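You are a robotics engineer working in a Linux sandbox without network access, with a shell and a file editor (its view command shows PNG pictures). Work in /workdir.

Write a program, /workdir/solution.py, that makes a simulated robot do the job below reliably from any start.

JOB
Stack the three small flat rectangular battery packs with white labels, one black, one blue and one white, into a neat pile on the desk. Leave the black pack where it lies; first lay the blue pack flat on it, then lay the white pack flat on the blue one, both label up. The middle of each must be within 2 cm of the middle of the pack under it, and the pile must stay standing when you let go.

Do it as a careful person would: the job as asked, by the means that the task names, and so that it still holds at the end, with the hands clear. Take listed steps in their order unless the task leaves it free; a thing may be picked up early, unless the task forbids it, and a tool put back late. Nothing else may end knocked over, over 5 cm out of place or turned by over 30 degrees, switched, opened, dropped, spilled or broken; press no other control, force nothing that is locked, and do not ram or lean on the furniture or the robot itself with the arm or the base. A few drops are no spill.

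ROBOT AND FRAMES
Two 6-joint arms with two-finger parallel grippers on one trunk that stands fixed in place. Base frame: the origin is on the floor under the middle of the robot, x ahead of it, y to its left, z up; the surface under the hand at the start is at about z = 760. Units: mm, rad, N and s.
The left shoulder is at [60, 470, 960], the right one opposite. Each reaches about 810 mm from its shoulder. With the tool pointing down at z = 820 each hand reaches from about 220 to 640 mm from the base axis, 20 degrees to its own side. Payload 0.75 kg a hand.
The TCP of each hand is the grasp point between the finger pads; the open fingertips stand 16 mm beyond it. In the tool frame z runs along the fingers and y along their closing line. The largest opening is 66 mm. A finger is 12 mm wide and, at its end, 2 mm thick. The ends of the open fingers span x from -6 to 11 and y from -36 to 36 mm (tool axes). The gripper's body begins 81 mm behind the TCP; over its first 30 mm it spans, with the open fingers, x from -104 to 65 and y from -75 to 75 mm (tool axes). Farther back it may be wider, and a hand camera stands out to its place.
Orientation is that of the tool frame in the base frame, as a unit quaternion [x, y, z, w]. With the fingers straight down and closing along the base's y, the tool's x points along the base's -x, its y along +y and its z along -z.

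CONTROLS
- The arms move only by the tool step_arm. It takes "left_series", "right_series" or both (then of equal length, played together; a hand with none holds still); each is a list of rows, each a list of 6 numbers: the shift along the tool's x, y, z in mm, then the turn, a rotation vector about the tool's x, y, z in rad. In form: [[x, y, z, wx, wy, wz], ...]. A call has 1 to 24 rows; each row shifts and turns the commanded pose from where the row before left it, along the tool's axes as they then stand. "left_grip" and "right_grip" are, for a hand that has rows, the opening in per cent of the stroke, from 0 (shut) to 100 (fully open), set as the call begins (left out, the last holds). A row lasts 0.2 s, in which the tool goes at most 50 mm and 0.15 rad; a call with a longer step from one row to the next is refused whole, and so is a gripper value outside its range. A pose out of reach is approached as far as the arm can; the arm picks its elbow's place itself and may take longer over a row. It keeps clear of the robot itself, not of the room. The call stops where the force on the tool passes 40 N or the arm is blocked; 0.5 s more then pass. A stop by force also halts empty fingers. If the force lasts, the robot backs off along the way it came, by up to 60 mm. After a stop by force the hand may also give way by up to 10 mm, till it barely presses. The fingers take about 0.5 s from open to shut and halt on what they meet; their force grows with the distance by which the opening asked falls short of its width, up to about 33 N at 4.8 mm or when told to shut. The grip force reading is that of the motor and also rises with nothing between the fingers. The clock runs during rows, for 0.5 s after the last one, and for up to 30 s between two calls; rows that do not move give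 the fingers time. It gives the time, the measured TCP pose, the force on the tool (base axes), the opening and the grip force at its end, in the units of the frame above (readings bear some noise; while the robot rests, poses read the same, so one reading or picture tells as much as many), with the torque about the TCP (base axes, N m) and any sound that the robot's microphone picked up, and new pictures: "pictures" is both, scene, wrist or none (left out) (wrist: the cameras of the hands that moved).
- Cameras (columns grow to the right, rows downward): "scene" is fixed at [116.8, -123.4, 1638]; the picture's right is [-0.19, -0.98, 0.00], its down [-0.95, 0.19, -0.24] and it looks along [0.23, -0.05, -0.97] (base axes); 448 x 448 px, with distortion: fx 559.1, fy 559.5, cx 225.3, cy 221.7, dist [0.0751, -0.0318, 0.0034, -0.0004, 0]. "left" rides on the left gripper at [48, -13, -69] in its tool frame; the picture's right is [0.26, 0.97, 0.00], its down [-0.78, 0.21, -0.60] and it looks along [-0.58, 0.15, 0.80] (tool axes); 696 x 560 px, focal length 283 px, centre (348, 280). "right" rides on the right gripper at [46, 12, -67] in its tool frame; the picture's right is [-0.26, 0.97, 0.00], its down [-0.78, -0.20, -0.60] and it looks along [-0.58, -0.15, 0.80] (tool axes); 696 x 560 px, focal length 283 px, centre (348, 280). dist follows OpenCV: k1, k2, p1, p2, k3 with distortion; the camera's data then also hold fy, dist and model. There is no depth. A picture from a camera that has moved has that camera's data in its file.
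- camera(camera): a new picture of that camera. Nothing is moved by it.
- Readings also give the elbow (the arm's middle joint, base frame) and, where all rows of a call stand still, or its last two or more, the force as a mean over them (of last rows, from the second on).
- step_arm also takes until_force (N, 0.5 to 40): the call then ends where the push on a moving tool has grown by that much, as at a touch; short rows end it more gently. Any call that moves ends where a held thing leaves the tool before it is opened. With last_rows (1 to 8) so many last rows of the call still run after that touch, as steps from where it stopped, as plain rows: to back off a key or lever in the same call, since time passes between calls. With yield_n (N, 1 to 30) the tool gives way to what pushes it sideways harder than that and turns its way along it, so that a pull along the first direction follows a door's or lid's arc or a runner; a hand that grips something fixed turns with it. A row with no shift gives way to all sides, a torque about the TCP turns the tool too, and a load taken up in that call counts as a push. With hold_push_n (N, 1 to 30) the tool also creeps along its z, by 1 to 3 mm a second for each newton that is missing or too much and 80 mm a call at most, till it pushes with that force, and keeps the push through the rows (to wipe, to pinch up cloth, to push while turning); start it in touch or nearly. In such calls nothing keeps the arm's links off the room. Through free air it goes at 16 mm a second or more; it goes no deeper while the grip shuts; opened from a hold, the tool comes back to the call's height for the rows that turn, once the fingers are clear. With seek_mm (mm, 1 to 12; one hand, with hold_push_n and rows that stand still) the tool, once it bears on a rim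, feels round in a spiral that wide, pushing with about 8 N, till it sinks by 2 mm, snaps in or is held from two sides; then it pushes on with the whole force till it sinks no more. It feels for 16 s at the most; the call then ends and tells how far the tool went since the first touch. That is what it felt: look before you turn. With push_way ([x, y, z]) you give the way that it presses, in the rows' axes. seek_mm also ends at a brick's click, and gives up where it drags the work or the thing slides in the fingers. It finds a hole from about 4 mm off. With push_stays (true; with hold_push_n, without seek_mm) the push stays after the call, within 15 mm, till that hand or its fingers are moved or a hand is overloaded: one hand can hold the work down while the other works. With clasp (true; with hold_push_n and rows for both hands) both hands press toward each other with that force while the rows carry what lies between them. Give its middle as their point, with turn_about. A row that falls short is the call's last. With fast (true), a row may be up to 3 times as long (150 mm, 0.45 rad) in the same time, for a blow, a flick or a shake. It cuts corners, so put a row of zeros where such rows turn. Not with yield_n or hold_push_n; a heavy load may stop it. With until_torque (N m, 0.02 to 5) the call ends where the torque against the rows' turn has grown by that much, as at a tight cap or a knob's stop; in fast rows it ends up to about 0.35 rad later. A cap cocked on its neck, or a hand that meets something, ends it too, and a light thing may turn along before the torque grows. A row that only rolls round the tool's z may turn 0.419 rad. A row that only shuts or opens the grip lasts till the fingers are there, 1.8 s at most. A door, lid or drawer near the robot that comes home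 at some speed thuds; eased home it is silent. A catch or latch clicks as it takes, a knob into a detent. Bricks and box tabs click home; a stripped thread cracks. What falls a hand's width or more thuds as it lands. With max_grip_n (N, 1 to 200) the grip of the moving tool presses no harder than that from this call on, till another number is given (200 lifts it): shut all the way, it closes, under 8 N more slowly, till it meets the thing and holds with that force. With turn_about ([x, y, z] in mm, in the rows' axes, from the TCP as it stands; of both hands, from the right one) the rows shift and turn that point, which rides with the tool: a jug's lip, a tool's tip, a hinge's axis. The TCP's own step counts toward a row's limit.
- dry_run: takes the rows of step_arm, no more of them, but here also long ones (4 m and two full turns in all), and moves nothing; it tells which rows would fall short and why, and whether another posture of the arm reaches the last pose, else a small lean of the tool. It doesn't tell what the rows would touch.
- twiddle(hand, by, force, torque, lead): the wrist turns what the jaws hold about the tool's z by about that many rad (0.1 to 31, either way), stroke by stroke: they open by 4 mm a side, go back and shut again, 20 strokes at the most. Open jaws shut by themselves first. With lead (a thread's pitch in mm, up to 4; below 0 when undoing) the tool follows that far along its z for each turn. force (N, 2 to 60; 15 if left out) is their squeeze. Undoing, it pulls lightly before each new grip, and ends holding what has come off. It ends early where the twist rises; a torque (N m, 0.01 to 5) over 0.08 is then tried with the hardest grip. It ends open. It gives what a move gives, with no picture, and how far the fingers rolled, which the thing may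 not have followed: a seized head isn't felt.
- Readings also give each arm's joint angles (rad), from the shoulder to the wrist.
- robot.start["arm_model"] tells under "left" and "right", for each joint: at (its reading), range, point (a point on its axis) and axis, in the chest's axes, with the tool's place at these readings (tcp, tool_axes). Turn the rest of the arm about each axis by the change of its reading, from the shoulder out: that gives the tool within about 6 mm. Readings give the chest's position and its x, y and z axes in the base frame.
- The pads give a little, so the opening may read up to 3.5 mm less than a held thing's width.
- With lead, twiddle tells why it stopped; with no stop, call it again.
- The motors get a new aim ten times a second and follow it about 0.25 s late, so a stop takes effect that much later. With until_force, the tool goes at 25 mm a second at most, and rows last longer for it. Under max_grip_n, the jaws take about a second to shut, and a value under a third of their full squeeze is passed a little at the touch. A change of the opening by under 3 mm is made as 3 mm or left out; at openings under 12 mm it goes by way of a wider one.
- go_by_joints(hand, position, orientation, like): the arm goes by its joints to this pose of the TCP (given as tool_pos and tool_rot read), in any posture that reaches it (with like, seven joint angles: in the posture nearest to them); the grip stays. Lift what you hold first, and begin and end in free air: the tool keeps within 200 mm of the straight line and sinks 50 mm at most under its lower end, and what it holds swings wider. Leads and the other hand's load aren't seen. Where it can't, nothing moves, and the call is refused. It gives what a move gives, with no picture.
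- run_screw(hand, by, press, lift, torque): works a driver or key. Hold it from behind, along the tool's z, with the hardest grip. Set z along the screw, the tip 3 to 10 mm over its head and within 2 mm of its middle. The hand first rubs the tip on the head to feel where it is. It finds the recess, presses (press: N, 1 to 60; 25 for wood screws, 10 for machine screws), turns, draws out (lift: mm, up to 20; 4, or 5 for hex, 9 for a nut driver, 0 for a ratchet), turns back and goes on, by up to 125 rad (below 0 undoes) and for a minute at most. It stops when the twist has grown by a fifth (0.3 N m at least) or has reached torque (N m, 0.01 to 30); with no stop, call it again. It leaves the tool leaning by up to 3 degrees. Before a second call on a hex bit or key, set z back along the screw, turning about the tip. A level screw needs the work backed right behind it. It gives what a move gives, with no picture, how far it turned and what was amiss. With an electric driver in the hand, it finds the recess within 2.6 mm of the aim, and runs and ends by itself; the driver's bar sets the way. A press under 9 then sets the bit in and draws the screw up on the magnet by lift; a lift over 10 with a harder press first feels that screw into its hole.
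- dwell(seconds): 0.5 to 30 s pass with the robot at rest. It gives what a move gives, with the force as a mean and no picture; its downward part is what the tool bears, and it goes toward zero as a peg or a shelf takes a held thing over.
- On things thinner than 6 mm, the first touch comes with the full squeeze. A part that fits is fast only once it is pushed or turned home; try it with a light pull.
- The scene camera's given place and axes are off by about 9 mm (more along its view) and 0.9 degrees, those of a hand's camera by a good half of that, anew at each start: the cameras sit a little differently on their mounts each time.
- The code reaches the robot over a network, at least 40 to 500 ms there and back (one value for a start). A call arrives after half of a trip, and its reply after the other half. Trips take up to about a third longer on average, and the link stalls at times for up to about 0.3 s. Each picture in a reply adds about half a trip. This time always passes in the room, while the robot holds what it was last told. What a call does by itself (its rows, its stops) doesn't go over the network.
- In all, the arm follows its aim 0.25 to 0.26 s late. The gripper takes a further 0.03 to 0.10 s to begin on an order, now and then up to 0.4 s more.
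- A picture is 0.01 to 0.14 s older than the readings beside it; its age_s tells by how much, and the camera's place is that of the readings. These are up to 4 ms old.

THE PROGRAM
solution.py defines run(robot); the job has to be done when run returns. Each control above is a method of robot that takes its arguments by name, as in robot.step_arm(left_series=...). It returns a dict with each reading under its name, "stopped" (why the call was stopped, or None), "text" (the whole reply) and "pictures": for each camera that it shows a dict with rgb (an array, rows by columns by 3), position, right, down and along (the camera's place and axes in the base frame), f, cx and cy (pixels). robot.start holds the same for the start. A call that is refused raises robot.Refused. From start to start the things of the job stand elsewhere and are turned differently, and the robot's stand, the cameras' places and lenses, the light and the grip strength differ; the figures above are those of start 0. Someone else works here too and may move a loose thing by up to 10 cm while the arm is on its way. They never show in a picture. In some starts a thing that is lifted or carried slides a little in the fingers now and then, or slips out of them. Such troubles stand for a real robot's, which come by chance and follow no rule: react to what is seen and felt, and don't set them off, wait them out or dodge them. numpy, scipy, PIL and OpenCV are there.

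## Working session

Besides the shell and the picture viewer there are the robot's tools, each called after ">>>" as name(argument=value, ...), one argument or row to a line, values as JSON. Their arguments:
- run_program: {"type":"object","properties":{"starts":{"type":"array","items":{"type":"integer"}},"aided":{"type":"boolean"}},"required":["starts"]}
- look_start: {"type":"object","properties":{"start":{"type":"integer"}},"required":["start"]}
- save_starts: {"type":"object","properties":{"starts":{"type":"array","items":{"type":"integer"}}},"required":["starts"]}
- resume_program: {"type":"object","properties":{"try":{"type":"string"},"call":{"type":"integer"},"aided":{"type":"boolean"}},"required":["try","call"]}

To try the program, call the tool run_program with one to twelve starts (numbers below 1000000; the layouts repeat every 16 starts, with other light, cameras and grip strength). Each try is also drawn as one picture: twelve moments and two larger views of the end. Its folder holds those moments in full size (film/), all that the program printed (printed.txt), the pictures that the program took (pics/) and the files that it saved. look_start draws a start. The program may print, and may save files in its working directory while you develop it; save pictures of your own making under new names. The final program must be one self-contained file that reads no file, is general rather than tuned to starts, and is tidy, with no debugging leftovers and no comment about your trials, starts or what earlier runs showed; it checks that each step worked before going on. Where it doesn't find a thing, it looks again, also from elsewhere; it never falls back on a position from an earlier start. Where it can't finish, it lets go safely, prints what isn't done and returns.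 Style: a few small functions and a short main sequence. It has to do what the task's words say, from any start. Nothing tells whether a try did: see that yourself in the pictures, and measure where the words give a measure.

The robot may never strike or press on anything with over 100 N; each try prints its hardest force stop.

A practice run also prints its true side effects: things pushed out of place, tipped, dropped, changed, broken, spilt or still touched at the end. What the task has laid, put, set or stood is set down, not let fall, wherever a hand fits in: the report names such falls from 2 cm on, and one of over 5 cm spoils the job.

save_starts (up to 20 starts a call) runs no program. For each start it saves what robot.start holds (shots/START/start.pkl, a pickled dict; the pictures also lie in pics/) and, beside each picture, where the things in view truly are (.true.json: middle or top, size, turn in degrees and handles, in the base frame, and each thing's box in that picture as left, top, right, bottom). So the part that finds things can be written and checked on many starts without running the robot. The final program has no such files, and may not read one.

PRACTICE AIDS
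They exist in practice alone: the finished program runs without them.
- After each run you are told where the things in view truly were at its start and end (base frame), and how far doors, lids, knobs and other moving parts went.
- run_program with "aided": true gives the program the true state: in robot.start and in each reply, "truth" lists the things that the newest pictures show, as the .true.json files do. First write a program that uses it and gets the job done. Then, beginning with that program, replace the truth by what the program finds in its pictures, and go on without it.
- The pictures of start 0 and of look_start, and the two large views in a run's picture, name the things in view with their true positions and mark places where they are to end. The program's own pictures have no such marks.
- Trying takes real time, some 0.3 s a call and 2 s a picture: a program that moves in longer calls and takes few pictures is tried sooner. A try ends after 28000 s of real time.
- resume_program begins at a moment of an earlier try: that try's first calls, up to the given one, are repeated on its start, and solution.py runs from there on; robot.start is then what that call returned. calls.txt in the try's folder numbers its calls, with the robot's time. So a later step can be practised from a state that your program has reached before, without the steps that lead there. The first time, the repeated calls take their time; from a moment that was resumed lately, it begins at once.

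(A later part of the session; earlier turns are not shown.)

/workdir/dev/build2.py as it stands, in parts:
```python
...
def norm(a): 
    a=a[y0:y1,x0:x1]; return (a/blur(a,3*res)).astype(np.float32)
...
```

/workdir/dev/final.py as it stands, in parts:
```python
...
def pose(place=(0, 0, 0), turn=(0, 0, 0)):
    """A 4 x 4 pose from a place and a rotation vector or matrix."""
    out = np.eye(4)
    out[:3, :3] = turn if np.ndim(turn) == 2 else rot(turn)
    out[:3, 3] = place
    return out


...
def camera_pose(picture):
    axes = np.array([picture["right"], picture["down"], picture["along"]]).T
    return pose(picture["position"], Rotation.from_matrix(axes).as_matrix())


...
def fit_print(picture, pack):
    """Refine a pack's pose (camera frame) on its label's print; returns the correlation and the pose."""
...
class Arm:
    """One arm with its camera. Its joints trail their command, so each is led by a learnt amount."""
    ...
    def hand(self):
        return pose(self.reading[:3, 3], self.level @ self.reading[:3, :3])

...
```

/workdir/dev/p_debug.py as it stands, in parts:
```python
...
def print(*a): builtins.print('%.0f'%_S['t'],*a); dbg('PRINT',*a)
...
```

>>> run_program(
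  starts=[112,113,114,115,116,117,118,119,120,121,122,123],
)

```text
start 112: the program ran to its end; ended at 316 s after 151 calls; force stops 0; side effects: none; picture: runs/023_start112/film.png
truly, at the start (base frame, mm): blue cell pack middle [354.0, -5.0, 765.0], turned -70.0 degrees; black cell pack middle [370.0, -114.0, 765.0], turned 30.0 degrees; white cell pack middle [453.0, -217.0, 765.0], turned -120.0 degrees; soldering iron middle [655.0, -280.0, 798.0], turned 90.0 degrees; soldering iron cord middle [621.0, -218.0, 766.0]; cleaning cloth middle [608.0, -452.0, 761.0], its own corners [[526.0, -373.0, 761.0], [529.0, -530.0, 761.0], [686.0, -529.0, 761.0], [683.0, -372.0, 761.0]], 100% lying open; soldering iron stand middle [673.0, -280.0, 782.0], turned -90.0 degrees; green thumbstick board middle [640.0, -95.0, 772.0], turned -85.0 degrees; silicone heat mat middle [638.0, -88.0, 761.0], turned -88.0 degrees; used thumb cap middle [730.0, -380.0, 770.0], turned -90.0 degrees; used thumb cap middle [720.0, -425.0, 770.0], turned -90.0 degrees; soldering temperature dial middle [733.0, -150.0, 780.0], turned to 130.0 degrees (shut 0.0, open 250.0); soldering station switch middle [765.0, -165.0, 833.0], slid to 0.0 (shut 0.0, open 10.0); white direction pad middle [730.0, -485.0, 764.0], turned -70.0 degrees; soldering station middle [800.0, -170.0, 795.0], turned -90.0 degrees; brass wool middle [815.0, -280.0, 775.0]
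truly, at the end (base frame, mm): blue cell pack middle [369.0, -116.0, 775.0], turned 29.0 degrees; black cell pack middle [370.0, -114.0, 765.0], turned 30.0 degrees; white cell pack middle [369.0, -115.0, 785.0], turned 30.0 degrees; cleaning cloth middle [608.0, -452.0, 761.0], its own corners [[526.0, -373.0, 761.0], [529.0, -530.0, 761.0], [686.0, -529.0, 761.0], [683.0, -372.0, 761.0]], 100% lying open; screw dish middle [615.0, 485.0, 772.0], turned -90.0 degrees; soldering iron middle [655.0, -280.0, 798.0], turned 90.0 degrees
truly, parts that move: soldering temperature dial turns from 0 (shut) to 250 (open) degrees: 130 at the start, 130 to 130 on the way, 130 at the end; soldering station switch slides from 0 (shut) to 10 (open) mm: 0 at the start, 0 to 0 on the way, 0 at the end
Done: laying the blue pack on the black one.
Done: laying the white pack on the blue one.

start 113: the program ran to its end; ended at 420 s after 199 calls; force stops 0; side effects: none; picture: runs/023_start113/film.png
truly, at the start (base frame, mm): blue cell pack middle [395.0, 190.0, 765.0], turned -70.0 degrees; black cell pack middle [424.0, 60.0, 765.0], turned 166.0 degrees; white cell pack middle [305.0, -138.0, 765.0], turned -120.0 degrees; soldering iron cord middle [571.0, -218.0, 766.0]; green thumbstick board middle [590.0, -95.0, 772.0], turned -85.0 degrees; silicone heat mat middle [588.0, -88.0, 761.0], turned -88.0 degrees; soldering iron middle [605.0, -280.0, 798.0], turned 90.0 degrees; black precision screwdriver middle [597.0, 163.0, 769.0], turned 161.0 degrees; soldering iron stand middle [623.0, -280.0, 782.0], turned -90.0 degrees; soldering temperature dial middle [683.0, -150.0, 780.0], turned to 130.0 degrees (shut 0.0, open 250.0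); foam swab middle [612.0, 25.0, 763.0], turned -8.0 degrees; soldering station switch middle [715.0, -165.0, 833.0], slid to 0.0 (shut 0.0, open 10.0); grey-faced rumble motor middle [639.0, 218.0, 772.0], turned -86.0 degrees; red battery lead middle [664.0, 212.0, 794.0]; pouch battery middle [647.0, 245.0, 773.0], turned -62.0 degrees; work mat middle [653.0, 247.0, 761.0], turned -90.0 degrees
truly, at the end (base frame, mm): blue cell pack middle [425.0, 60.0, 775.0], turned 166.0 degrees; black cell pack middle [424.0, 60.0, 765.0], turned 166.0 degrees; white cell pack middle [425.0, 60.0, 785.0], turned 166.0 degrees; cleaning cloth middle [558.0, -452.0, 761.0], its own corners [[476.0, -373.0, 761.0], [479.0, -530.0, 761.0], [636.0, -529.0, 761.0], [633.0, -372.0, 761.0]], 100% lying open; soldering iron middle [605.0, -280.0, 798.0], turned 90.0 degrees; soldering iron cord middle [571.0, -218.0, 766.0]; soldering iron stand middle [623.0, -280.0, 782.0], turned -90.0 degrees; used thumb cap middle [670.0, -425.0, 770.0], turned -90.0 degrees
truly, parts that move: soldering temperature dial turns from 0 (shut) to 250 (open) degrees: 130 at the start, 130 to 130 on the way, 130 at the end; soldering station switch slides from 0 (shut) to 10 (open) mm: 0 at the start, 0 to 0 on the way, 0 at the end; inner thumbstick turns from 0 (shut) to 22 (open) degrees: 0 at the start, 0 to 0 on the way, 0 at the end; right trigger turns from 0 (shut) to 18 (open) degrees: -0 at the start, -0 to -0 on the way, -0 at the end; right bumper button slides from 0 (shut) to 1 (open) mm: -0 at the start, -0 to -0 on the way, -0 at the end; outer thumbstick turns from 0 (shut) to 22 (open) degrees: 0 at the start, 0 to 0 on the way, 0 at the end
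Done: laying the blue pack on the black one.
Done: laying the white pack on the blue one.

start 114: the program ran to its end; ended at 445 s after 250 calls; force stops 0; side effects: none; picture: runs/023_start114/film.png
truly, at the start (base frame, mm): blue cell pack middle [362.0, 149.0, 765.0], turned -70.0 degrees; black cell pack middle [492.0, -56.0, 765.0], turned -76.0 degrees; white cell pack middle [369.0, 22.0, 765.0], turned -120.0 degrees; soldering iron middle [605.0, -230.0, 798.0], turned 90.0 degrees; soldering iron cord middle [571.0, -168.0, 766.0]; black precision screwdriver middle [597.0, 213.0, 769.0], turned 161.0 degrees; green thumbstick board middle [590.0, -45.0, 772.0], turned -85.0 degrees; silicone heat mat middle [588.0, -38.0, 761.0], turned -88.0 degrees; grey-faced rumble motor middle [639.0, 268.0, 772.0], turned -86.0 degrees; pouch battery middle [647.0, 295.0, 773.0], turned -62.0 degrees; soldering iron stand middle [622.0, -230.0, 782.0], turned -90.0 degrees; foam swab middle [612.0, 75.0, 763.0], turned -8.0 degrees; work mat middle [653.0, 297.0, 761.0], turned -90.0 degrees; silver-faced rumble motor middle [661.0, 318.0, 772.0], turned -94.0 degrees; opened game controller middle [691.0, 279.0, 792.0], turned -107.0 degrees; right trigger middle [713.0, 223.0, 800.0], turned to -0.0 degrees (shut 0.0, open 18.0)
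truly, at the end (base frame, mm): blue cell pack middle [491.0, -55.0, 775.0], turned -77.0 degrees; black cell pack middle [492.0, -56.0, 765.0], turned -77.0 degrees; white cell pack middle [489.0, -54.0, 785.0], turned -76.0 degrees; cleaning cloth middle [558.0, -402.0, 761.0], its own corners [[476.0, -323.0, 761.0], [479.0, -480.0, 761.0], [636.0, -480.0, 761.0], [633.0, -322.0, 761.0]], 100% lying open; soldering iron middle [605.0, -230.0, 798.0], turned 90.0 degrees; black precision screwdriver middle [597.0, 213.0, 769.0], turned 161.0 degrees; soldering iron cord middle [571.0, -168.0, 766.0]; used thumb cap middle [670.0, -375.0, 770.0], turned -90.0 degrees
truly, parts that move: right trigger turns from 0 (shut) to 18 (open) degrees: -0 at the start, -0 to -0 on the way, -0 at the end; soldering temperature dial turns from 0 (shut) to 250 (open) degrees: 130 at the start, 130 to 130 on the way, 130 at the end; soldering station switch slides from 0 (shut) to 10 (open) mm: 0 at the start, 0 to 0 on the way, 0 at the end; inner thumbstick turns from 0 (shut) to 22 (open) degrees: 0 at the start, 0 to 0 on the way, 0 at the end; right bumper button slides from 0 (shut) to 1 (open) mm: -0 at the start, -0 to -0 on the way, -0 at the end; outer thumbstick turns from 0 (shut) to 22 (open) degrees: 0 at the start, 0 to 0 on the way, 0 at the end; fume fan switch slides from 0 (shut) to 10 (open) mm: 0 at the start, 0 to 0 on the way, 0 at the end
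Done: laying the blue pack on the black one.
Done: laying the white pack on the blue one.

start 115: the program ran to its end; ended at 328 s after 186 calls; force stops 0; side effects: none; picture: runs/023_start115/film.png
truly, at the start (base frame, mm): blue cell pack middle [366.0, 119.0, 765.0], turned -70.0 degrees; black cell pack middle [402.0, -142.0, 765.0], turned 34.0 degrees; white cell pack middle [324.0, -178.0, 765.0], turned -120.0 degrees; black precision screwdriver middle [647.0, 113.0, 769.0], turned 161.0 degrees; grey-faced rumble motor middle [689.0, 168.0, 772.0], turned -86.0 degrees; soldering iron middle [655.0, -330.0, 798.0], turned 90.0 degrees; foam swab middle [662.0, -25.0, 763.0], turned -8.0 degrees; red battery lead middle [714.0, 162.0, 794.0]; soldering iron cord middle [621.0, -268.0, 766.0]; pouch battery middle [697.0, 195.0, 773.0], turned -62.0 degrees; work mat middle [703.0, 197.0, 761.0], turned -90.0 degrees; green thumbstick board middle [640.0, -145.0, 772.0], turned -85.0 degrees; silicone heat mat middle [638.0, -138.0, 761.0], turned -88.0 degrees; silver-faced rumble motor middle [711.0, 218.0, 772.0], turned -94.0 degrees; opened game controller middle [741.0, 179.0, 792.0], turned -107.0 degrees; right trigger middle [763.0, 123.0, 800.0], turned to -0.0 degrees (shut 0.0, open 18.0)
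truly, at the end (base frame, mm): blue cell pack middle [402.0, -142.0, 775.0], turned 35.0 degrees; black cell pack middle [402.0, -142.0, 765.0], turned 34.0 degrees; white cell pack middle [401.0, -143.0, 785.0], turned -145.0 degrees; screw dish middle [615.0, 435.0, 772.0], turned -90.0 degrees; cleaning cloth middle [608.0, -502.0, 761.0], its own corners [[526.0, -423.0, 761.0], [529.0, -580.0, 761.0], [686.0, -580.0, 761.0], [683.0, -422.0, 761.0]], 100% lying open; soldering iron middle [655.0, -330.0, 798.0], turned 90.0 degrees; soldering iron cord middle [621.0, -268.0, 766.0]; repair card middle [610.0, 630.0, 760.0], turned -86.0 degrees
truly, parts that move: right trigger turns from 0 (shut) to 18 (open) degrees: -0 at the start, -0 to -0 on the way, -0 at the end; soldering station switch slides from 0 (shut) to 10 (open) mm: 0 at the start, 0 to 0 on the way, 0 at the end; soldering temperature dial turns from 0 (shut) to 250 (open) degrees: 130 at the start, 130 to 130 on the way, 130 at the end; outer thumbstick turns from 0 (shut) to 22 (open) degrees: 0 at the start, 0 to 0 on the way, 0 at the end; inner thumbstick turns from 0 (shut) to 22 (open) degrees: 0 at the start, 0 to 0 on the way, 0 at the end
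Done: laying the blue pack on the black one.
Done: laying the white pack on the blue one.

start 116: the program ran to its end; ended at 466 s after 208 calls; force stops 0; side effects: none; picture: runs/023_start116/film.png
truly, at the start (base frame, mm): blue cell pack middle [383.0, 196.0, 765.0], turned -70.0 degrees; black cell pack middle [403.0, -116.0, 765.0], turned 147.0 degrees; white cell pack middle [314.0, -88.0, 765.0], turned -120.0 degrees; soldering iron cord middle [521.0, -168.0, 766.0]; soldering iron middle [555.0, -230.0, 798.0], turned 90.0 degrees; green thumbstick board middle [540.0, -45.0, 772.0], turned -85.0 degrees; silicone heat mat middle [538.0, -38.0, 761.0], turned -88.0 degrees; soldering iron stand middle [573.0, -230.0, 782.0], turned -90.0 degrees; soldering station switch middle [665.0, -115.0, 833.0], slid to 0.0 (shut 0.0, open 10.0); soldering temperature dial middle [633.0, -100.0, 780.0], turned to 130.0 degrees (shut 0.0, open 250.0); black precision screwdriver middle [547.0, 213.0, 769.0], turned 161.0 degrees; foam swab middle [562.0, 75.0, 763.0], turned -8.0 degrees; soldering station middle [700.0, -120.0, 795.0], turned -90.0 degrees; cleaning cloth middle [508.0, -402.0, 761.0], its own corners [[426.0, -323.0, 761.0], [429.0, -480.0, 761.0], [586.0, -479.0, 761.0], [583.0, -322.0, 761.0]], 100% lying open; used thumb cap middle [630.0, -330.0, 770.0], turned -90.0 degrees; brass wool middle [715.0, -230.0, 775.0]
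truly, at the end (base frame, mm): blue cell pack middle [404.0, -116.0, 775.0], turned 147.0 degrees; black cell pack middle [403.0, -116.0, 765.0], turned 147.0 degrees; white cell pack middle [406.0, -115.0, 785.0], turned 146.0 degrees; cleaning cloth middle [508.0, -402.0, 761.0], its own corners [[426.0, -323.0, 761.0], [429.0, -480.0, 761.0], [586.0, -479.0, 761.0], [583.0, -322.0, 761.0]], 100% lying open; soldering iron middle [555.0, -230.0, 798.0], turned 90.0 degrees; used thumb cap middle [620.0, -375.0, 770.0], turned -90.0 degrees; black precision screwdriver middle [547.0, 213.0, 769.0], turned 161.0 degrees; work mat middle [603.0, 297.0, 761.0], turned -90.0 degrees; soldering iron cord middle [521.0, -168.0, 766.0]; soldering iron stand middle [573.0, -230.0, 782.0], turned -90.0 degrees; white direction pad middle [630.0, -435.0, 764.0], turned -70.0 degrees; used thumb cap middle [630.0, -330.0, 770.0], turned -90.0 degrees
truly, parts that move: soldering station switch slides from 0 (shut) to 10 (open) mm: 0 at the start, 0 to 0 on the way, 0 at the end; soldering temperature dial turns from 0 (shut) to 250 (open) degrees: 130 at the start, 130 to 130 on the way, 130 at the end; right trigger turns from 0 (shut) to 18 (open) degrees: -0 at the start, -0 to -0 on the way, -0 at the end; inner thumbstick turns from 0 (shut) to 22 (open) degrees: 0 at the start, 0 to 0 on the way, 0 at the end; outer thumbstick turns from 0 (shut) to 22 (open) degrees: 0 at the start, 0 to 0 on the way, 0 at the end; right bumper button slides from 0 (shut) to 1 (open) mm: -0 at the start, -0 to -0 on the way, -0 at the end
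Done: laying the blue pack on the black one.
Done: laying the white pack on the blue one.

start 117: the program ran to its end; ended at 381 s after 195 calls; force stops 0; side effects: none; picture: runs/023_start117/film.png
truly, at the start (base frame, mm): blue cell pack middle [354.0, 211.0, 765.0], turned -70.0 degrees; black cell pack middle [433.0, -14.0, 765.0], turned -172.0 degrees; white cell pack middle [370.0, -151.0, 765.0], turned -120.0 degrees; soldering iron cord middle [571.0, -218.0, 766.0]; black precision screwdriver middle [597.0, 163.0, 769.0], turned 161.0 degrees; soldering iron middle [605.0, -280.0, 798.0], turned 90.0 degrees; grey-faced rumble motor middle [639.0, 218.0, 772.0], turned -86.0 degrees; green thumbstick board middle [590.0, -95.0, 772.0], turned -85.0 degrees; pouch battery middle [647.0, 245.0, 773.0], turned -62.0 degrees; red battery lead middle [664.0, 212.0, 794.0]; silicone heat mat middle [588.0, -88.0, 761.0], turned -88.0 degrees; silver-faced rumble motor middle [661.0, 268.0, 772.0], turned -94.0 degrees; work mat middle [653.0, 247.0, 761.0], turned -90.0 degrees; opened game controller middle [691.0, 229.0, 792.0], turned -107.0 degrees; soldering iron stand middle [622.0, -280.0, 782.0], turned -90.0 degrees; inner thumbstick middle [691.0, 248.0, 771.0], turned to 0.0 degrees (shut 0.0, open 22.0)
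truly, at the end (base frame, mm): blue cell pack middle [433.0, -13.0, 775.0], turned -171.0 degrees; black cell pack middle [433.0, -14.0, 765.0], turned -172.0 degrees; white cell pack middle [433.0, -13.0, 785.0], turned -172.0 degrees; cleaning cloth middle [558.0, -452.0, 761.0], its own corners [[476.0, -373.0, 761.0], [479.0, -530.0, 761.0], [636.0, -530.0, 761.0], [633.0, -372.0, 761.0]], 100% lying open; soldering iron middle [605.0, -280.0, 798.0], turned 90.0 degrees; soldering iron cord middle [571.0, -218.0, 766.0]; soldering iron stand middle [622.0, -280.0, 782.0], turned -90.0 degrees; used thumb cap middle [670.0, -425.0, 770.0], turned -90.0 degrees
truly, parts that move: inner thumbstick turns from 0 (shut) to 22 (open) degrees: 0 at the start, 0 to 0 on the way, 0 at the end; soldering temperature dial turns from 0 (shut) to 250 (open) degrees: 130 at the start, 130 to 130 on the way, 130 at the end; soldering station switch slides from 0 (shut) to 10 (open) mm: 0 at the start, 0 to 0 on the way, 0 at the end; right trigger turns from 0 (shut) to 18 (open) degrees: -0 at the start, -0 to -0 on the way, -0 at the end; outer thumbstick turns from 0 (shut) to 22 (open) degrees: 0 at the start, 0 to 0 on the way, 0 at the end; left trigger turns from 0 (shut) to 18 (open) degrees: -0 at the start, -0 to -0 on the way, -0 at the end; left bumper button slides from 0 (shut) to 1 (open) mm: -0 at the start, -0 to -0 on the way, -0 at the end
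Done: laying the blue pack on the black one.
Done: laying the white pack on the blue one.

start 118: the program ran to its end; ended at 389 s after 215 calls; force stops 0; side effects: none; picture: runs/023_start118/film.png
truly, at the start (base frame, mm): blue cell pack middle [473.0, 119.0, 765.0], turned -70.0 degrees; black cell pack middle [463.0, 23.0, 765.0], turned 153.0 degrees; white cell pack middle [509.0, -158.0, 765.0], turned -120.0 degrees; black precision screwdriver middle [647.0, 213.0, 769.0], turned 161.0 degrees; soldering iron middle [655.0, -230.0, 798.0], turned 90.0 degrees; soldering iron cord middle [621.0, -168.0, 766.0]; foam swab middle [662.0, 75.0, 763.0], turned -8.0 degrees; green thumbstick board middle [640.0, -45.0, 772.0], turned -85.0 degrees; silicone heat mat middle [638.0, -38.0, 761.0], turned -88.0 degrees; soldering iron stand middle [672.0, -230.0, 782.0], turned -90.0 degrees; grey-faced rumble motor middle [689.0, 268.0, 772.0], turned -86.0 degrees; red battery lead middle [714.0, 262.0, 794.0]; cleaning cloth middle [608.0, -402.0, 761.0], its own corners [[526.0, -323.0, 761.0], [529.0, -480.0, 761.0], [686.0, -480.0, 761.0], [683.0, -322.0, 761.0]], 100% lying open; pouch battery middle [697.0, 295.0, 773.0], turned -62.0 degrees; work mat middle [703.0, 297.0, 761.0], turned -90.0 degrees; right trigger middle [763.0, 223.0, 800.0], turned to -0.0 degrees (shut 0.0, open 18.0)
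truly, at the end (base frame, mm): blue cell pack middle [460.0, 21.0, 775.0], turned -28.0 degrees; black cell pack middle [463.0, 23.0, 765.0], turned 153.0 degrees; white cell pack middle [462.0, 21.0, 785.0], turned -27.0 degrees; cleaning cloth middle [608.0, -402.0, 761.0], its own corners [[526.0, -323.0, 761.0], [529.0, -480.0, 761.0], [686.0, -480.0, 761.0], [683.0, -322.0, 761.0]], 100% lying open; soldering iron middle [655.0, -230.0, 798.0], turned 90.0 degrees
truly, parts that move: right trigger turns from 0 (shut) to 18 (open) degrees: -0 at the start, -0 to -0 on the way, -0 at the end; soldering temperature dial turns from 0 (shut) to 250 (open) degrees: 130 at the start, 130 to 130 on the way, 130 at the end; soldering station switch slides from 0 (shut) to 10 (open) mm: 0 at the start, 0 to 0 on the way, 0 at the end; inner thumbstick turns from 0 (shut) to 22 (open) degrees: 0 at the start, 0 to 0 on the way, 0 at the end; right bumper button slides from 0 (shut) to 1 (open) mm: -0 at the start, -0 to -0 on the way, -0 at the end; outer thumbstick turns from 0 (shut) to 22 (open) degrees: 0 at the start, 0 to 0 on the way, 0 at the end
Done: laying the blue pack on the black one.
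Done: laying the white pack on the blue one.

start 119: the program ran to its end; ended at 350 s after 185 calls; force stops 0; side effects: none; picture: runs/023_start119/film.png
truly, at the start (base frame, mm): blue cell pack middle [376.0, 79.0, 765.0], turned -70.0 degrees; black cell pack middle [422.0, -81.0, 765.0], turned 41.0 degrees; white cell pack middle [457.0, -165.0, 765.0], turned -120.0 degrees; black precision screwdriver middle [597.0, 63.0, 769.0], turned 161.0 degrees; grey-faced rumble motor middle [639.0, 118.0, 772.0], turned -86.0 degrees; red battery lead middle [664.0, 112.0, 794.0]; pouch battery middle [647.0, 145.0, 773.0], turned -62.0 degrees; work mat middle [653.0, 147.0, 761.0], turned -90.0 degrees; silver-faced rumble motor middle [661.0, 168.0, 772.0], turned -94.0 degrees; soldering iron cord middle [571.0, -318.0, 766.0]; green thumbstick board middle [590.0, -195.0, 772.0], turned -85.0 degrees; silicone heat mat middle [588.0, -188.0, 761.0], turned -88.0 degrees; opened game controller middle [691.0, 129.0, 792.0], turned -107.0 degrees; soldering iron middle [605.0, -380.0, 798.0], turned 90.0 degrees; foam swab middle [612.0, -75.0, 763.0], turned -8.0 degrees; inner thumbstick middle [691.0, 148.0, 771.0], turned to 0.0 degrees (shut 0.0, open 22.0)
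truly, at the end (base frame, mm): blue cell pack middle [423.0, -81.0, 775.0], turned 41.0 degrees; black cell pack middle [422.0, -81.0, 765.0], turned 41.0 degrees; white cell pack middle [422.0, -82.0, 785.0], turned -139.0 degrees; soldering iron middle [605.0, -380.0, 798.0], turned 90.0 degrees; soldering iron cord middle [571.0, -318.0, 766.0]; cleaning cloth middle [558.0, -552.0, 761.0], its own corners [[476.0, -473.0, 761.0], [479.0, -630.0, 761.0], [636.0, -630.0, 761.0], [633.0, -472.0, 761.0]], 100% lying open; soldering iron stand middle [622.0, -380.0, 782.0], turned -90.0 degrees; green thumbstick board middle [590.0, -195.0, 772.0], turned -85.0 degrees; silicone heat mat middle [588.0, -188.0, 761.0], turned -88.0 degrees
truly, parts that move: inner thumbstick turns from 0 (shut) to 22 (open) degrees: 0 at the start, 0 to 0 on the way, 0 at the end; soldering temperature dial turns from 0 (shut) to 250 (open) degrees: 130 at the start, 130 to 130 on the way, 130 at the end; soldering station switch slides from 0 (shut) to 10 (open) mm: 0 at the start, 0 to 0 on the way, 0 at the end; right trigger turns from 0 (shut) to 18 (open) degrees: -0 at the start, -0 to -0 on the way, -0 at the end; outer thumbstick turns from 0 (shut) to 22 (open) degrees: 0 at the start, 0 to 0 on the way, 0 at the end; right bumper button slides from 0 (shut) to 1 (open) mm: -0 at the start, -0 to -0 on the way, -0 at the end
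Done: laying the blue pack on the black one.
Done: laying the white pack on the blue one.

start 120: the program ran to its end; ended at 374 s after 205 calls; force stops 0; side effects: none; picture: runs/023_start120/film.png
truly, at the start (base frame, mm): blue cell pack middle [356.0, 151.0, 765.0], turned -70.0 degrees; black cell pack middle [227.0, 63.0, 765.0], turned -29.0 degrees; white cell pack middle [421.0, -89.0, 765.0], turned -120.0 degrees; soldering iron cord middle [521.0, -168.0, 766.0]; soldering iron middle [555.0, -230.0, 798.0], turned 90.0 degrees; green thumbstick board middle [540.0, -45.0, 772.0], turned -85.0 degrees; silicone heat mat middle [538.0, -38.0, 761.0], turned -88.0 degrees; soldering iron stand middle [573.0, -230.0, 782.0], turned -90.0 degrees; soldering station switch middle [665.0, -115.0, 833.0], slid to 0.0 (shut 0.0, open 10.0); soldering temperature dial middle [633.0, -100.0, 780.0], turned to 130.0 degrees (shut 0.0, open 250.0); foam swab middle [562.0, 75.0, 763.0], turned -8.0 degrees; soldering station middle [700.0, -120.0, 795.0], turned -90.0 degrees; black precision screwdriver middle [547.0, 213.0, 769.0], turned 161.0 degrees; cleaning cloth middle [508.0, -402.0, 761.0], its own corners [[426.0, -323.0, 761.0], [429.0, -480.0, 761.0], [586.0, -479.0, 761.0], [583.0, -322.0, 761.0]], 100% lying open; used thumb cap middle [630.0, -330.0, 770.0], turned -90.0 degrees; brass wool middle [715.0, -230.0, 775.0]
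truly, at the end (base frame, mm): blue cell pack middle [227.0, 66.0, 775.0], turned -28.0 degrees; white cell pack middle [229.0, 63.0, 785.0], turned 153.0 degrees; cleaning cloth middle [508.0, -402.0, 761.0], its own corners [[426.0, -323.0, 761.0], [429.0, -480.0, 761.0], [586.0, -479.0, 761.0], [583.0, -322.0, 761.0]], 100% lying open; soldering iron middle [555.0, -230.0, 798.0], turned 90.0 degrees; pouch battery middle [597.0, 295.0, 773.0], turned -62.0 degrees; grey-faced rumble motor middle [589.0, 268.0, 772.0], turned -86.0 degrees; black precision screwdriver middle [547.0, 213.0, 769.0], turned 161.0 degrees; used thumb cap middle [620.0, -375.0, 770.0], turned -90.0 degrees; soldering iron cord middle [521.0, -168.0, 766.0]; work mat middle [603.0, 297.0, 761.0], turned -90.0 degrees; soldering iron stand middle [573.0, -230.0, 782.0], turned -90.0 degrees; white direction pad middle [630.0, -435.0, 764.0], turned -70.0 degrees; used thumb cap middle [630.0, -330.0, 770.0], turned -90.0 degrees; opened game controller middle [641.0, 279.0, 792.0], turned -107.0 degrees
truly, parts that move: soldering station switch slides from 0 (shut) to 10 (open) mm: 0 at the start, 0 to 0 on the way, 0 at the end; soldering temperature dial turns from 0 (shut) to 250 (open) degrees: 130 at the start, 130 to 130 on the way, 130 at the end; right trigger turns from 0 (shut) to 18 (open) degrees: -0 at the start, -0 to -0 on the way, -0 at the end; inner thumbstick turns from 0 (shut) to 22 (open) degrees: 0 at the start, 0 to 0 on the way, 0 at the end; right bumper button slides from 0 (shut) to 1 (open) mm: -0 at the start, -0 to -0 on the way, -0 at the end; outer thumbstick turns from 0 (shut) to 22 (open) degrees: 0 at the start, 0 to 0 on the way, 0 at the end
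Done: laying the blue pack on the black one.
Done: laying the white pack on the blue one.

start 121: the program ran to its end; ended at 301 s after 155 calls; force stops 0; side effects: none; picture: runs/023_start121/film.png
truly, at the start (base frame, mm): blue cell pack middle [487.0, 20.0, 765.0], turned -70.0 degrees; black cell pack middle [367.0, 15.0, 765.0], turned 137.0 degrees; white cell pack middle [408.0, -153.0, 765.0], turned -120.0 degrees; soldering iron cord middle [621.0, -218.0, 766.0]; soldering iron middle [655.0, -280.0, 798.0], turned 90.0 degrees; green thumbstick board middle [640.0, -95.0, 772.0], turned -85.0 degrees; silicone heat mat middle [638.0, -88.0, 761.0], turned -88.0 degrees; soldering iron stand middle [672.0, -280.0, 782.0], turned -90.0 degrees; black precision screwdriver middle [647.0, 163.0, 769.0], turned 161.0 degrees; soldering temperature dial middle [733.0, -150.0, 780.0], turned to 130.0 degrees (shut 0.0, open 250.0); soldering station switch middle [765.0, -165.0, 833.0], slid to 0.0 (shut 0.0, open 10.0); foam swab middle [662.0, 25.0, 763.0], turned -8.0 degrees; cleaning cloth middle [608.0, -452.0, 761.0], its own corners [[526.0, -373.0, 761.0], [529.0, -530.0, 761.0], [686.0, -530.0, 761.0], [683.0, -372.0, 761.0]], 100% lying open; grey-faced rumble motor middle [689.0, 218.0, 772.0], turned -86.0 degrees
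truly, at the end (base frame, mm): blue cell pack middle [366.0, 15.0, 775.0], turned -44.0 degrees; black cell pack middle [367.0, 15.0, 765.0], turned 137.0 degrees; white cell pack middle [366.0, 15.0, 785.0], turned -44.0 degrees; cleaning cloth middle [608.0, -452.0, 761.0], its own corners [[526.0, -373.0, 761.0], [529.0, -530.0, 761.0], [686.0, -530.0, 761.0], [683.0, -372.0, 761.0]], 100% lying open; soldering iron middle [655.0, -280.0, 798.0], turned 90.0 degrees
truly, parts that move: soldering temperature dial turns from 0 (shut) to 250 (open) degrees: 130 at the start, 130 to 130 on the way, 130 at the end; soldering station switch slides from 0 (shut) to 10 (open) mm: 0 at the start, 0 to 0 on the way, 0 at the end; right trigger turns from 0 (shut) to 18 (open) degrees: -0 at the start, -0 to -0 on the way, -0 at the end; right bumper button slides from 0 (shut) to 1 (open) mm: -0 at the start, -0 to -0 on the way, -0 at the end; outer thumbstick turns from 0 (shut) to 22 (open) degrees: 0 at the start, 0 to 0 on the way, 0 at the end; fume fan switch slides from 0 (shut) to 10 (open) mm: 0 at the start, 0 to 0 on the way, 0 at the end
Done: laying the blue pack on the black one.
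Done: laying the white pack on the blue one.

start 122: the program ran to its end; ended at 319 s after 156 calls; force stops 0; side effects: none; picture: runs/023_start122/film.png
truly, at the start (base frame, mm): blue cell pack middle [361.0, 224.0, 765.0], turned -70.0 degrees; black cell pack middle [433.0, 154.0, 765.0], turned 149.0 degrees; white cell pack middle [259.0, -59.0, 765.0], turned -120.0 degrees; soldering iron middle [555.0, -130.0, 798.0], turned 90.0 degrees; soldering iron cord middle [521.0, -68.0, 766.0]; black precision screwdriver middle [547.0, 313.0, 769.0], turned 161.0 degrees; green thumbstick board middle [540.0, 55.0, 772.0], turned -85.0 degrees; silicone heat mat middle [538.0, 62.0, 761.0], turned -88.0 degrees; soldering iron stand middle [572.0, -130.0, 782.0], turned -90.0 degrees; grey-faced rumble motor middle [589.0, 368.0, 772.0], turned -86.0 degrees; foam swab middle [563.0, 175.0, 763.0], turned -8.0 degrees; soldering station switch middle [665.0, -15.0, 833.0], slid to 0.0 (shut 0.0, open 10.0); soldering temperature dial middle [633.0, 0.0, 780.0], turned to 130.0 degrees (shut 0.0, open 250.0); pouch battery middle [597.0, 395.0, 773.0], turned -62.0 degrees; work mat middle [603.0, 397.0, 761.0], turned -90.0 degrees; right trigger middle [663.0, 323.0, 800.0], turned to -0.0 degrees (shut 0.0, open 18.0)
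truly, at the end (base frame, mm): blue cell pack middle [433.0, 154.0, 775.0], turned 149.0 degrees; black cell pack middle [433.0, 154.0, 765.0], turned 149.0 degrees; white cell pack middle [434.0, 154.0, 785.0], turned 149.0 degrees; cleaning cloth middle [508.0, -302.0, 761.0], its own corners [[426.0, -223.0, 761.0], [429.0, -380.0, 761.0], [586.0, -380.0, 761.0], [583.0, -222.0, 761.0]], 100% lying open; black precision screwdriver middle [547.0, 313.0, 769.0], turned 161.0 degrees; grey-faced rumble motor middle [589.0, 368.0, 772.0], turned -86.0 degrees; work mat middle [603.0, 397.0, 761.0], turned -90.0 degrees; opened game controller middle [641.0, 379.0, 792.0], turned -107.0 degrees; white direction pad middle [630.0, -335.0, 764.0], turned -70.0 degrees; used thumb cap middle [620.0, -275.0, 770.0], turned -90.0 degrees; soldering iron middle [555.0, -130.0, 798.0], turned 90.0 degrees; measuring jug middle [575.0, -560.0, 672.0], turned -90.0 degrees; used thumb cap middle [630.0, -230.0, 770.0], turned -90.0 degrees; foam swab middle [563.0, 175.0, 763.0], turned -8.0 degrees
truly, parts that move: soldering station switch slides from 0 (shut) to 10 (open) mm: 0 at the start, 0 to 0 on the way, 0 at the end; soldering temperature dial turns from 0 (shut) to 250 (open) degrees: 130 at the start, 130 to 130 on the way, 130 at the end; right trigger turns from 0 (shut) to 18 (open) degrees: -0 at the start, -0 to -0 on the way, -0 at the end; inner thumbstick turns from 0 (shut) to 22 (open) degrees: 0 at the start, 0 to 0 on the way, 0 at the end; right bumper button slides from 0 (shut) to 1 (open) mm: -0 at the start, -0 to -0 on the way, -0 at the end; outer thumbstick turns from 0 (shut) to 22 (open) degrees: 0 at the start, 0 to 0 on the way, 0 at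 the end
Done: laying the blue pack on the black one.
Done: laying the white pack on the blue one.

start 123: the program ran to its end; ended at 292 s after 153 calls; force stops 0; side effects: none; picture: runs/023_start123/film.png
truly, at the start (base frame, mm): blue cell pack middle [267.0, 174.0, 765.0], turned -70.0 degrees; black cell pack middle [338.0, 97.0, 765.0], turned -134.0 degrees; white cell pack middle [334.0, -127.0, 765.0], turned -120.0 degrees; black precision screwdriver middle [597.0, 263.0, 769.0], turned 161.0 degrees; soldering iron middle [605.0, -180.0, 798.0], turned 90.0 degrees; soldering iron cord middle [571.0, -118.0, 766.0]; grey-faced rumble motor middle [639.0, 318.0, 772.0], turned -86.0 degrees; red battery lead middle [664.0, 312.0, 794.0]; pouch battery middle [647.0, 345.0, 773.0], turned -62.0 degrees; work mat middle [653.0, 347.0, 761.0], turned -90.0 degrees; silver-faced rumble motor middle [661.0, 369.0, 772.0], turned -94.0 degrees; opened game controller middle [691.0, 329.0, 792.0], turned -107.0 degrees; green thumbstick board middle [590.0, 5.0, 772.0], turned -85.0 degrees; right trigger middle [713.0, 273.0, 800.0], turned to -0.0 degrees (shut 0.0, open 18.0); silicone heat mat middle [588.0, 12.0, 761.0], turned -88.0 degrees; inner thumbstick middle [691.0, 348.0, 771.0], turned to 0.0 degrees (shut 0.0, open 22.0)
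truly, at the end (base frame, mm): blue cell pack middle [339.0, 97.0, 775.0], turned -132.0 degrees; black cell pack middle [338.0, 97.0, 765.0], turned -134.0 degrees; white cell pack middle [337.0, 97.0, 785.0], turned -132.0 degrees; cleaning cloth middle [558.0, -352.0, 761.0], its own corners [[476.0, -273.0, 761.0], [479.0, -430.0, 761.0], [636.0, -429.0, 761.0], [633.0, -272.0, 761.0]], 100% lying open; black precision screwdriver middle [597.0, 263.0, 769.0], turned 161.0 degrees; grey-faced rumble motor middle [639.0, 318.0, 772.0], turned -86.0 degrees; soldering iron middle [605.0, -180.0, 798.0], turned 90.0 degrees; pouch battery middle [647.0, 345.0, 773.0], turned -62.0 degrees; silver-faced rumble motor middle [661.0, 369.0, 772.0], turned -94.0 degrees; work mat middle [653.0, 347.0, 761.0], turned -90.0 degrees
truly, parts that move: right trigger turns from 0 (shut) to 18 (open) degrees: -0 at the start, -0 to -0 on the way, -0 at the end; inner thumbstick turns from 0 (shut) to 22 (open) degrees: 0 at the start, 0 to 0 on the way, 0 at the end; soldering temperature dial turns from 0 (shut) to 250 (open) degrees: 130 at the start, 130 to 130 on the way, 130 at the end; soldering station switch slides from 0 (shut) to 10 (open) mm: 0 at the start, 0 to 0 on the way, 0 at the end
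Done: laying the blue pack on the black one.
Done: laying the white pack on the blue one.
```

View /workdir/runs/023_start120/film.png

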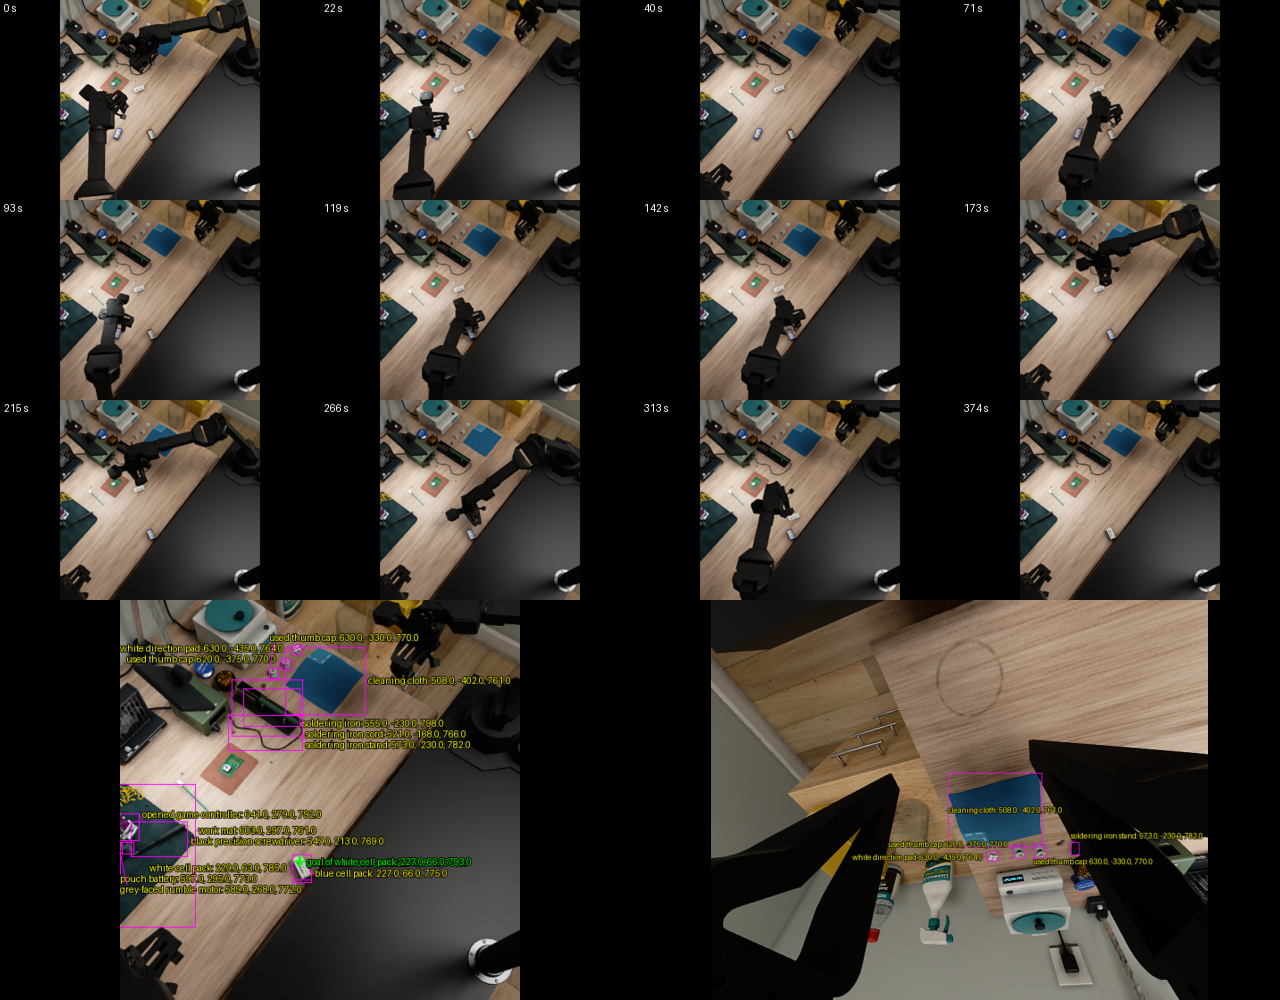

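```bash
cd /workdir && ls runs/023_start120 runs/023_start120/film; head -12 runs/023_start114/calls.txt | cut -c1-220; grep -n -i grip runs/023_start114/calls.txt | cut -c1-200 | head -40
```

```text
runs/023_start120:
calls.txt
film
film.png
pics
printed.txt
solution.py

runs/023_start120/film:
00_0s.png
01_22s.png
02_40s.png
03_71s.png
04_93s.png
05_119s.png
06_142s.png
07_173s.png
08_215s.png
09_266s.png
10_313s.png
11_374s.png
1 3.8 s step_arm
2 5.4 s step_arm
3 6.2 s go_by_joints
4 10.7 s step_arm
5 12.3 s step_arm
6 13.1 s go_by_joints
7 13.1 s camera
8 21.4 s step_arm
9 23.4 s step_arm
10 25.4 s step_arm
11 26.2 s step_arm
12 29.1 s step_arm
```

```bash
cd /workdir && ls runs/023_start114/pics | head -8; cat runs/023_start114/pics/$(ls runs/023_start114/pics | grep json | sed -n 6p); echo; cat dev/slides.py; cat > dev/lastpics.py <<'E'
import glob,cv2,numpy as np,sys
ims=[]
for d in sorted(glob.glob(f'runs/{sys.argv[1]}_*')):
    p=[f for f in sorted(glob.glob(d+'/pics/*')) if f.endswith(('.png','.jpg')) and 'scene' not in f][-1]
    im=cv2.imread(p)[120:440,148:548].copy()
    cv2.putText(im,d[-3:],(5,25),0,0.8,(0,255,255),2); ims.append(im)
cv2.imwrite('dev/last_%s.png'%sys.argv[1],np.vstack([np.hstack(ims[i:i+4]) for i in range(0,12,4)]))
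E
python3 dev/lastpics.py 023
```

```text
000_left.json
000_left.png
000_right.json
000_right.png
000_scene.json
000_scene.png
009_scene.json
009_scene.png
{"position": [319.6, 178.8, 919.8], "right": [0.5337, 0.8457, -0.0045], "down": [0.6821, -0.4273, 0.5934], "along": [0.4999, -0.3198, -0.8049], "f": 282.9, "cx": 348.0, "cy": 280.0, "age_s": 0.105}
import re,sys,glob,numpy as np
for f in sorted(sum([glob.glob('/workdir/runs/%s*/trace.txt'%a) for a in sys.argv[1:]],[])):
    held=None; out=[]; jumps=[]; last={}
    for l in open(f):
        if re.search(r'grip . 0 ',l): held='new'
        elif ' grip ' in l: held=None
        m=re.search(r'sight (.) (\w+) m\S+ n\d+ \[(.*?)\].*tilt(\S+) inhand \[(.*?)\] w (\S+)',l)
        if m:
            v=np.array(m.group(5).split(),float)
            if held is not None and v[2]>-3 and float(m.group(6))<60 and abs(v[0])<15 and abs(v[1])<8:
                if not isinstance(held,str) and np.linalg.norm(v-held)>1.2: out.append('%s:%s>%.1f'%(l.split()[0],np.round(v-held,1).tolist(),v[2]))
                held=v
            t=re.search(r'-true \[(.*?)\]',l)
            if t and held is None:
                P=np.array(m.group(3).split(),float)-np.array(t.group(1).split(),float)
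    if out: print(f.split('/')[-2],' '.join(out))
```

View /workdir/dev/last_023.png

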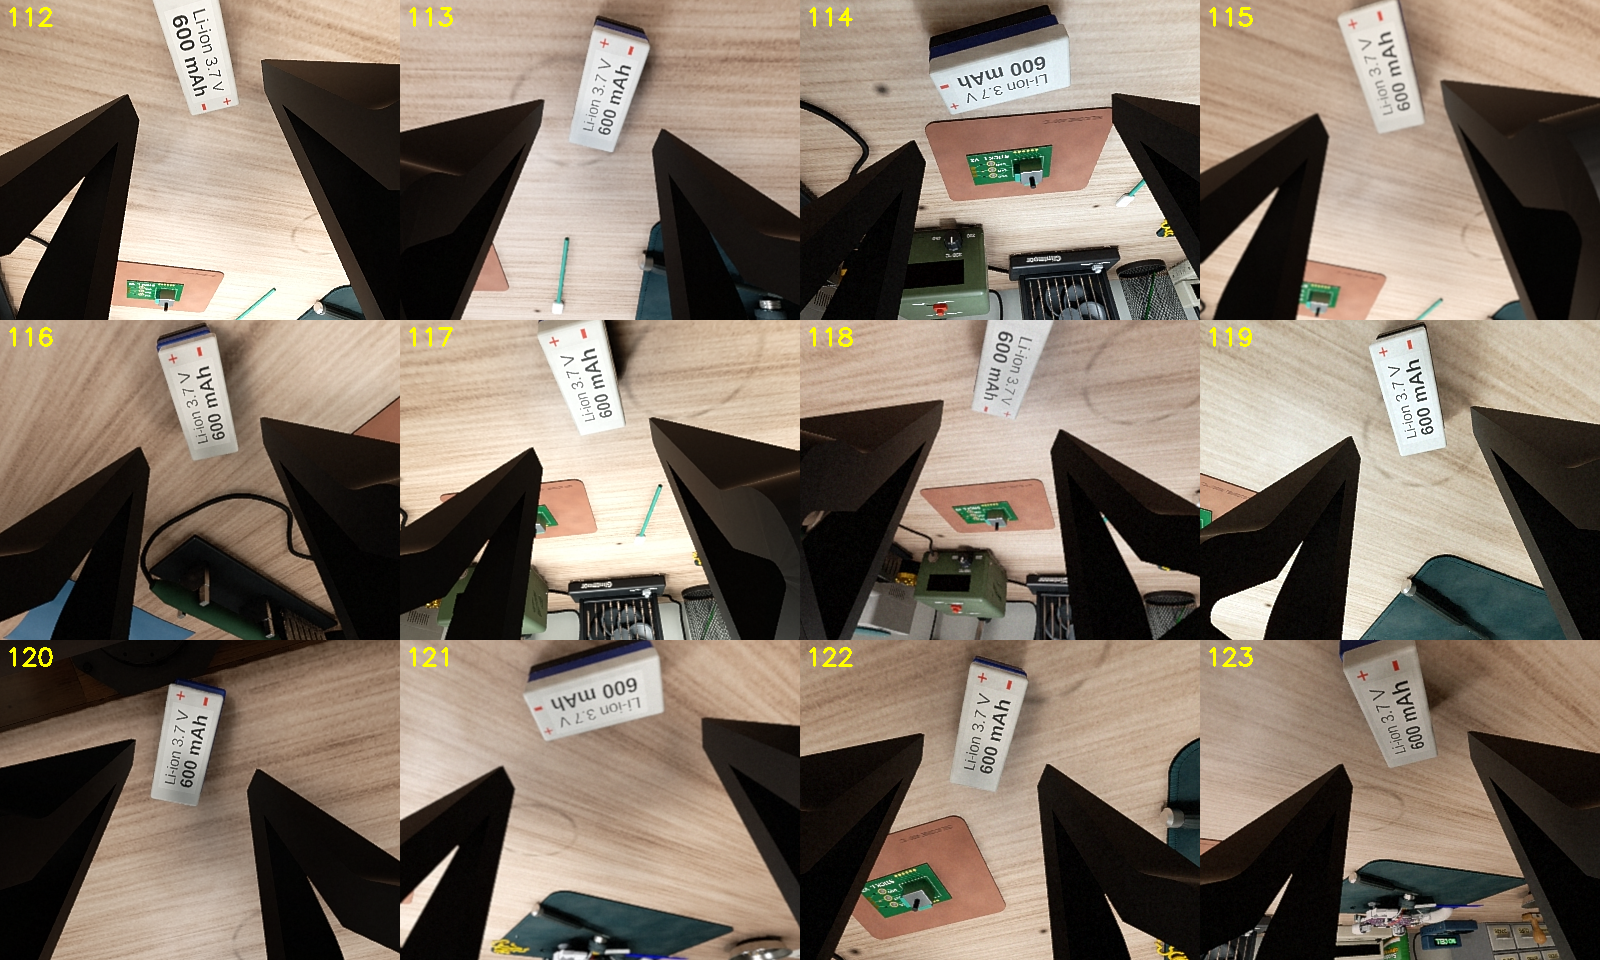

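```bash
cd /workdir && cat > dev/slides_pics.py <<'E'
import sys,glob,json,itertools,numpy as np,cv2
from multiprocessing import Pool
sys.path.insert(0,'/workdir/dev')
from final import *
cv2.setNumThreads(1)
def mount(side):
    s=1 if side=='left' else -1
    R=np.array([[0.26*s,0.97,0],[-0.78,0.21*s,-0.6],[-0.58,0.15*s,0.8]]).T
    return inv(Arm.TIPS)@pose((47,-13*s,-68),Rotation.from_matrix(R).as_matrix())
def one(d):
    prev=None; seq=[]
    for f in sorted(glob.glob(d+'/pics/*.png')):
        side=f[:-4].split('_')[-1]
        if side=='scene' or '/000_' in f: continue
        p=json.load(open(f[:-4]+'.json')); p['rgb']=cv2.imread(f)[...,::-1].copy()
        M=mount(side); hand=camera_pose(p)@inv(M)
        if hand[2,3]>850: prev=None; continue
        lean=np.degrees(np.arctan2(-hand[2,0],hand[2,2]))
        starts=[] if prev is None else [prev]
        starts+=[inv(M)@inv(pose((0,0,-z),(0,0,q*np.pi/2))@pose(turn=(0,np.radians(lean),0))) for z in (8,4) for q in range(4)]
        got=None
        for s in starts:
            m,pk=fit_print(p,s)
            if m>0.75: got=pk;break
        prev=got
        if got is not None:
            seq.append((f.split('/')[-1][:3],hand[:3,3],(M@got)[:3,3]))
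    out=[]
    for (a,h0,v0),(b,h1,v1) in zip(seq,seq[1:]):
        dh,dv=norm(h1-h0),norm(v1-v0)
        if int(b)-int(a)<=2 and v0[2]>0 and v1[2]>-1 and dh>12 and 1.2<dv<0.6*dh: out.append('%s hand %.0f pack %s'%(b,dh,np.round(v1-v0,1).tolist()))
    held=sum(norm(h1-h0)>12 and norm(v1-v0)<1.2 for (a,h0,v0),(b,h1,v1) in zip(seq,seq[1:]))
    return '%s fits %d steady moves %d slides: %s'%(d.split('/')[-1],len(seq),held,'; '.join(out))
if __name__=='__main__':
    with Pool(4) as P:
        for l in P.imap(one,sorted(glob.glob('/workdir/runs/%s_*'%sys.argv[1]))): print(l,flush=True)
E
time python3 dev/slides_pics.py 023; echo; python3 dev/slides_pics.py 022_start10[12]x 2>/dev/null; python3 - <<'E'
import sys; sys.path.insert(0,'/workdir/dev')
from slides_pics import one
for s in (101,102,103): print(one('/workdir/runs/022_start%d'%s))
E
cmp solution.py runs/023_start120/solution.py && echo same
```

```text
023_start112 fits 0 steady moves 0 slides: 
023_start113 fits 23 steady moves 10 slides: 
023_start114 fits 20 steady moves 9 slides: 
023_start115 fits 1 steady moves 0 slides: 
023_start116 fits 30 steady moves 10 slides: 
023_start117 fits 34 steady moves 17 slides: 
023_start118 fits 17 steady moves 6 slides: 
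023_start119 fits 9 steady moves 3 slides: 
023_start120 fits 40 steady moves 13 slides: 
023_start121 fits 13 steady moves 5 slides: 
023_start122 fits 0 steady moves 0 slides: 
023_start123 fits 25 steady moves 11 slides: 

022_start101 fits 22 steady moves 10 slides: 
022_start102 fits 31 steady moves 10 slides: 
022_start103 fits 29 steady moves 10 slides: 
same
real	3m14.662s
user	6m9.450s
sys	0m0.567s
```

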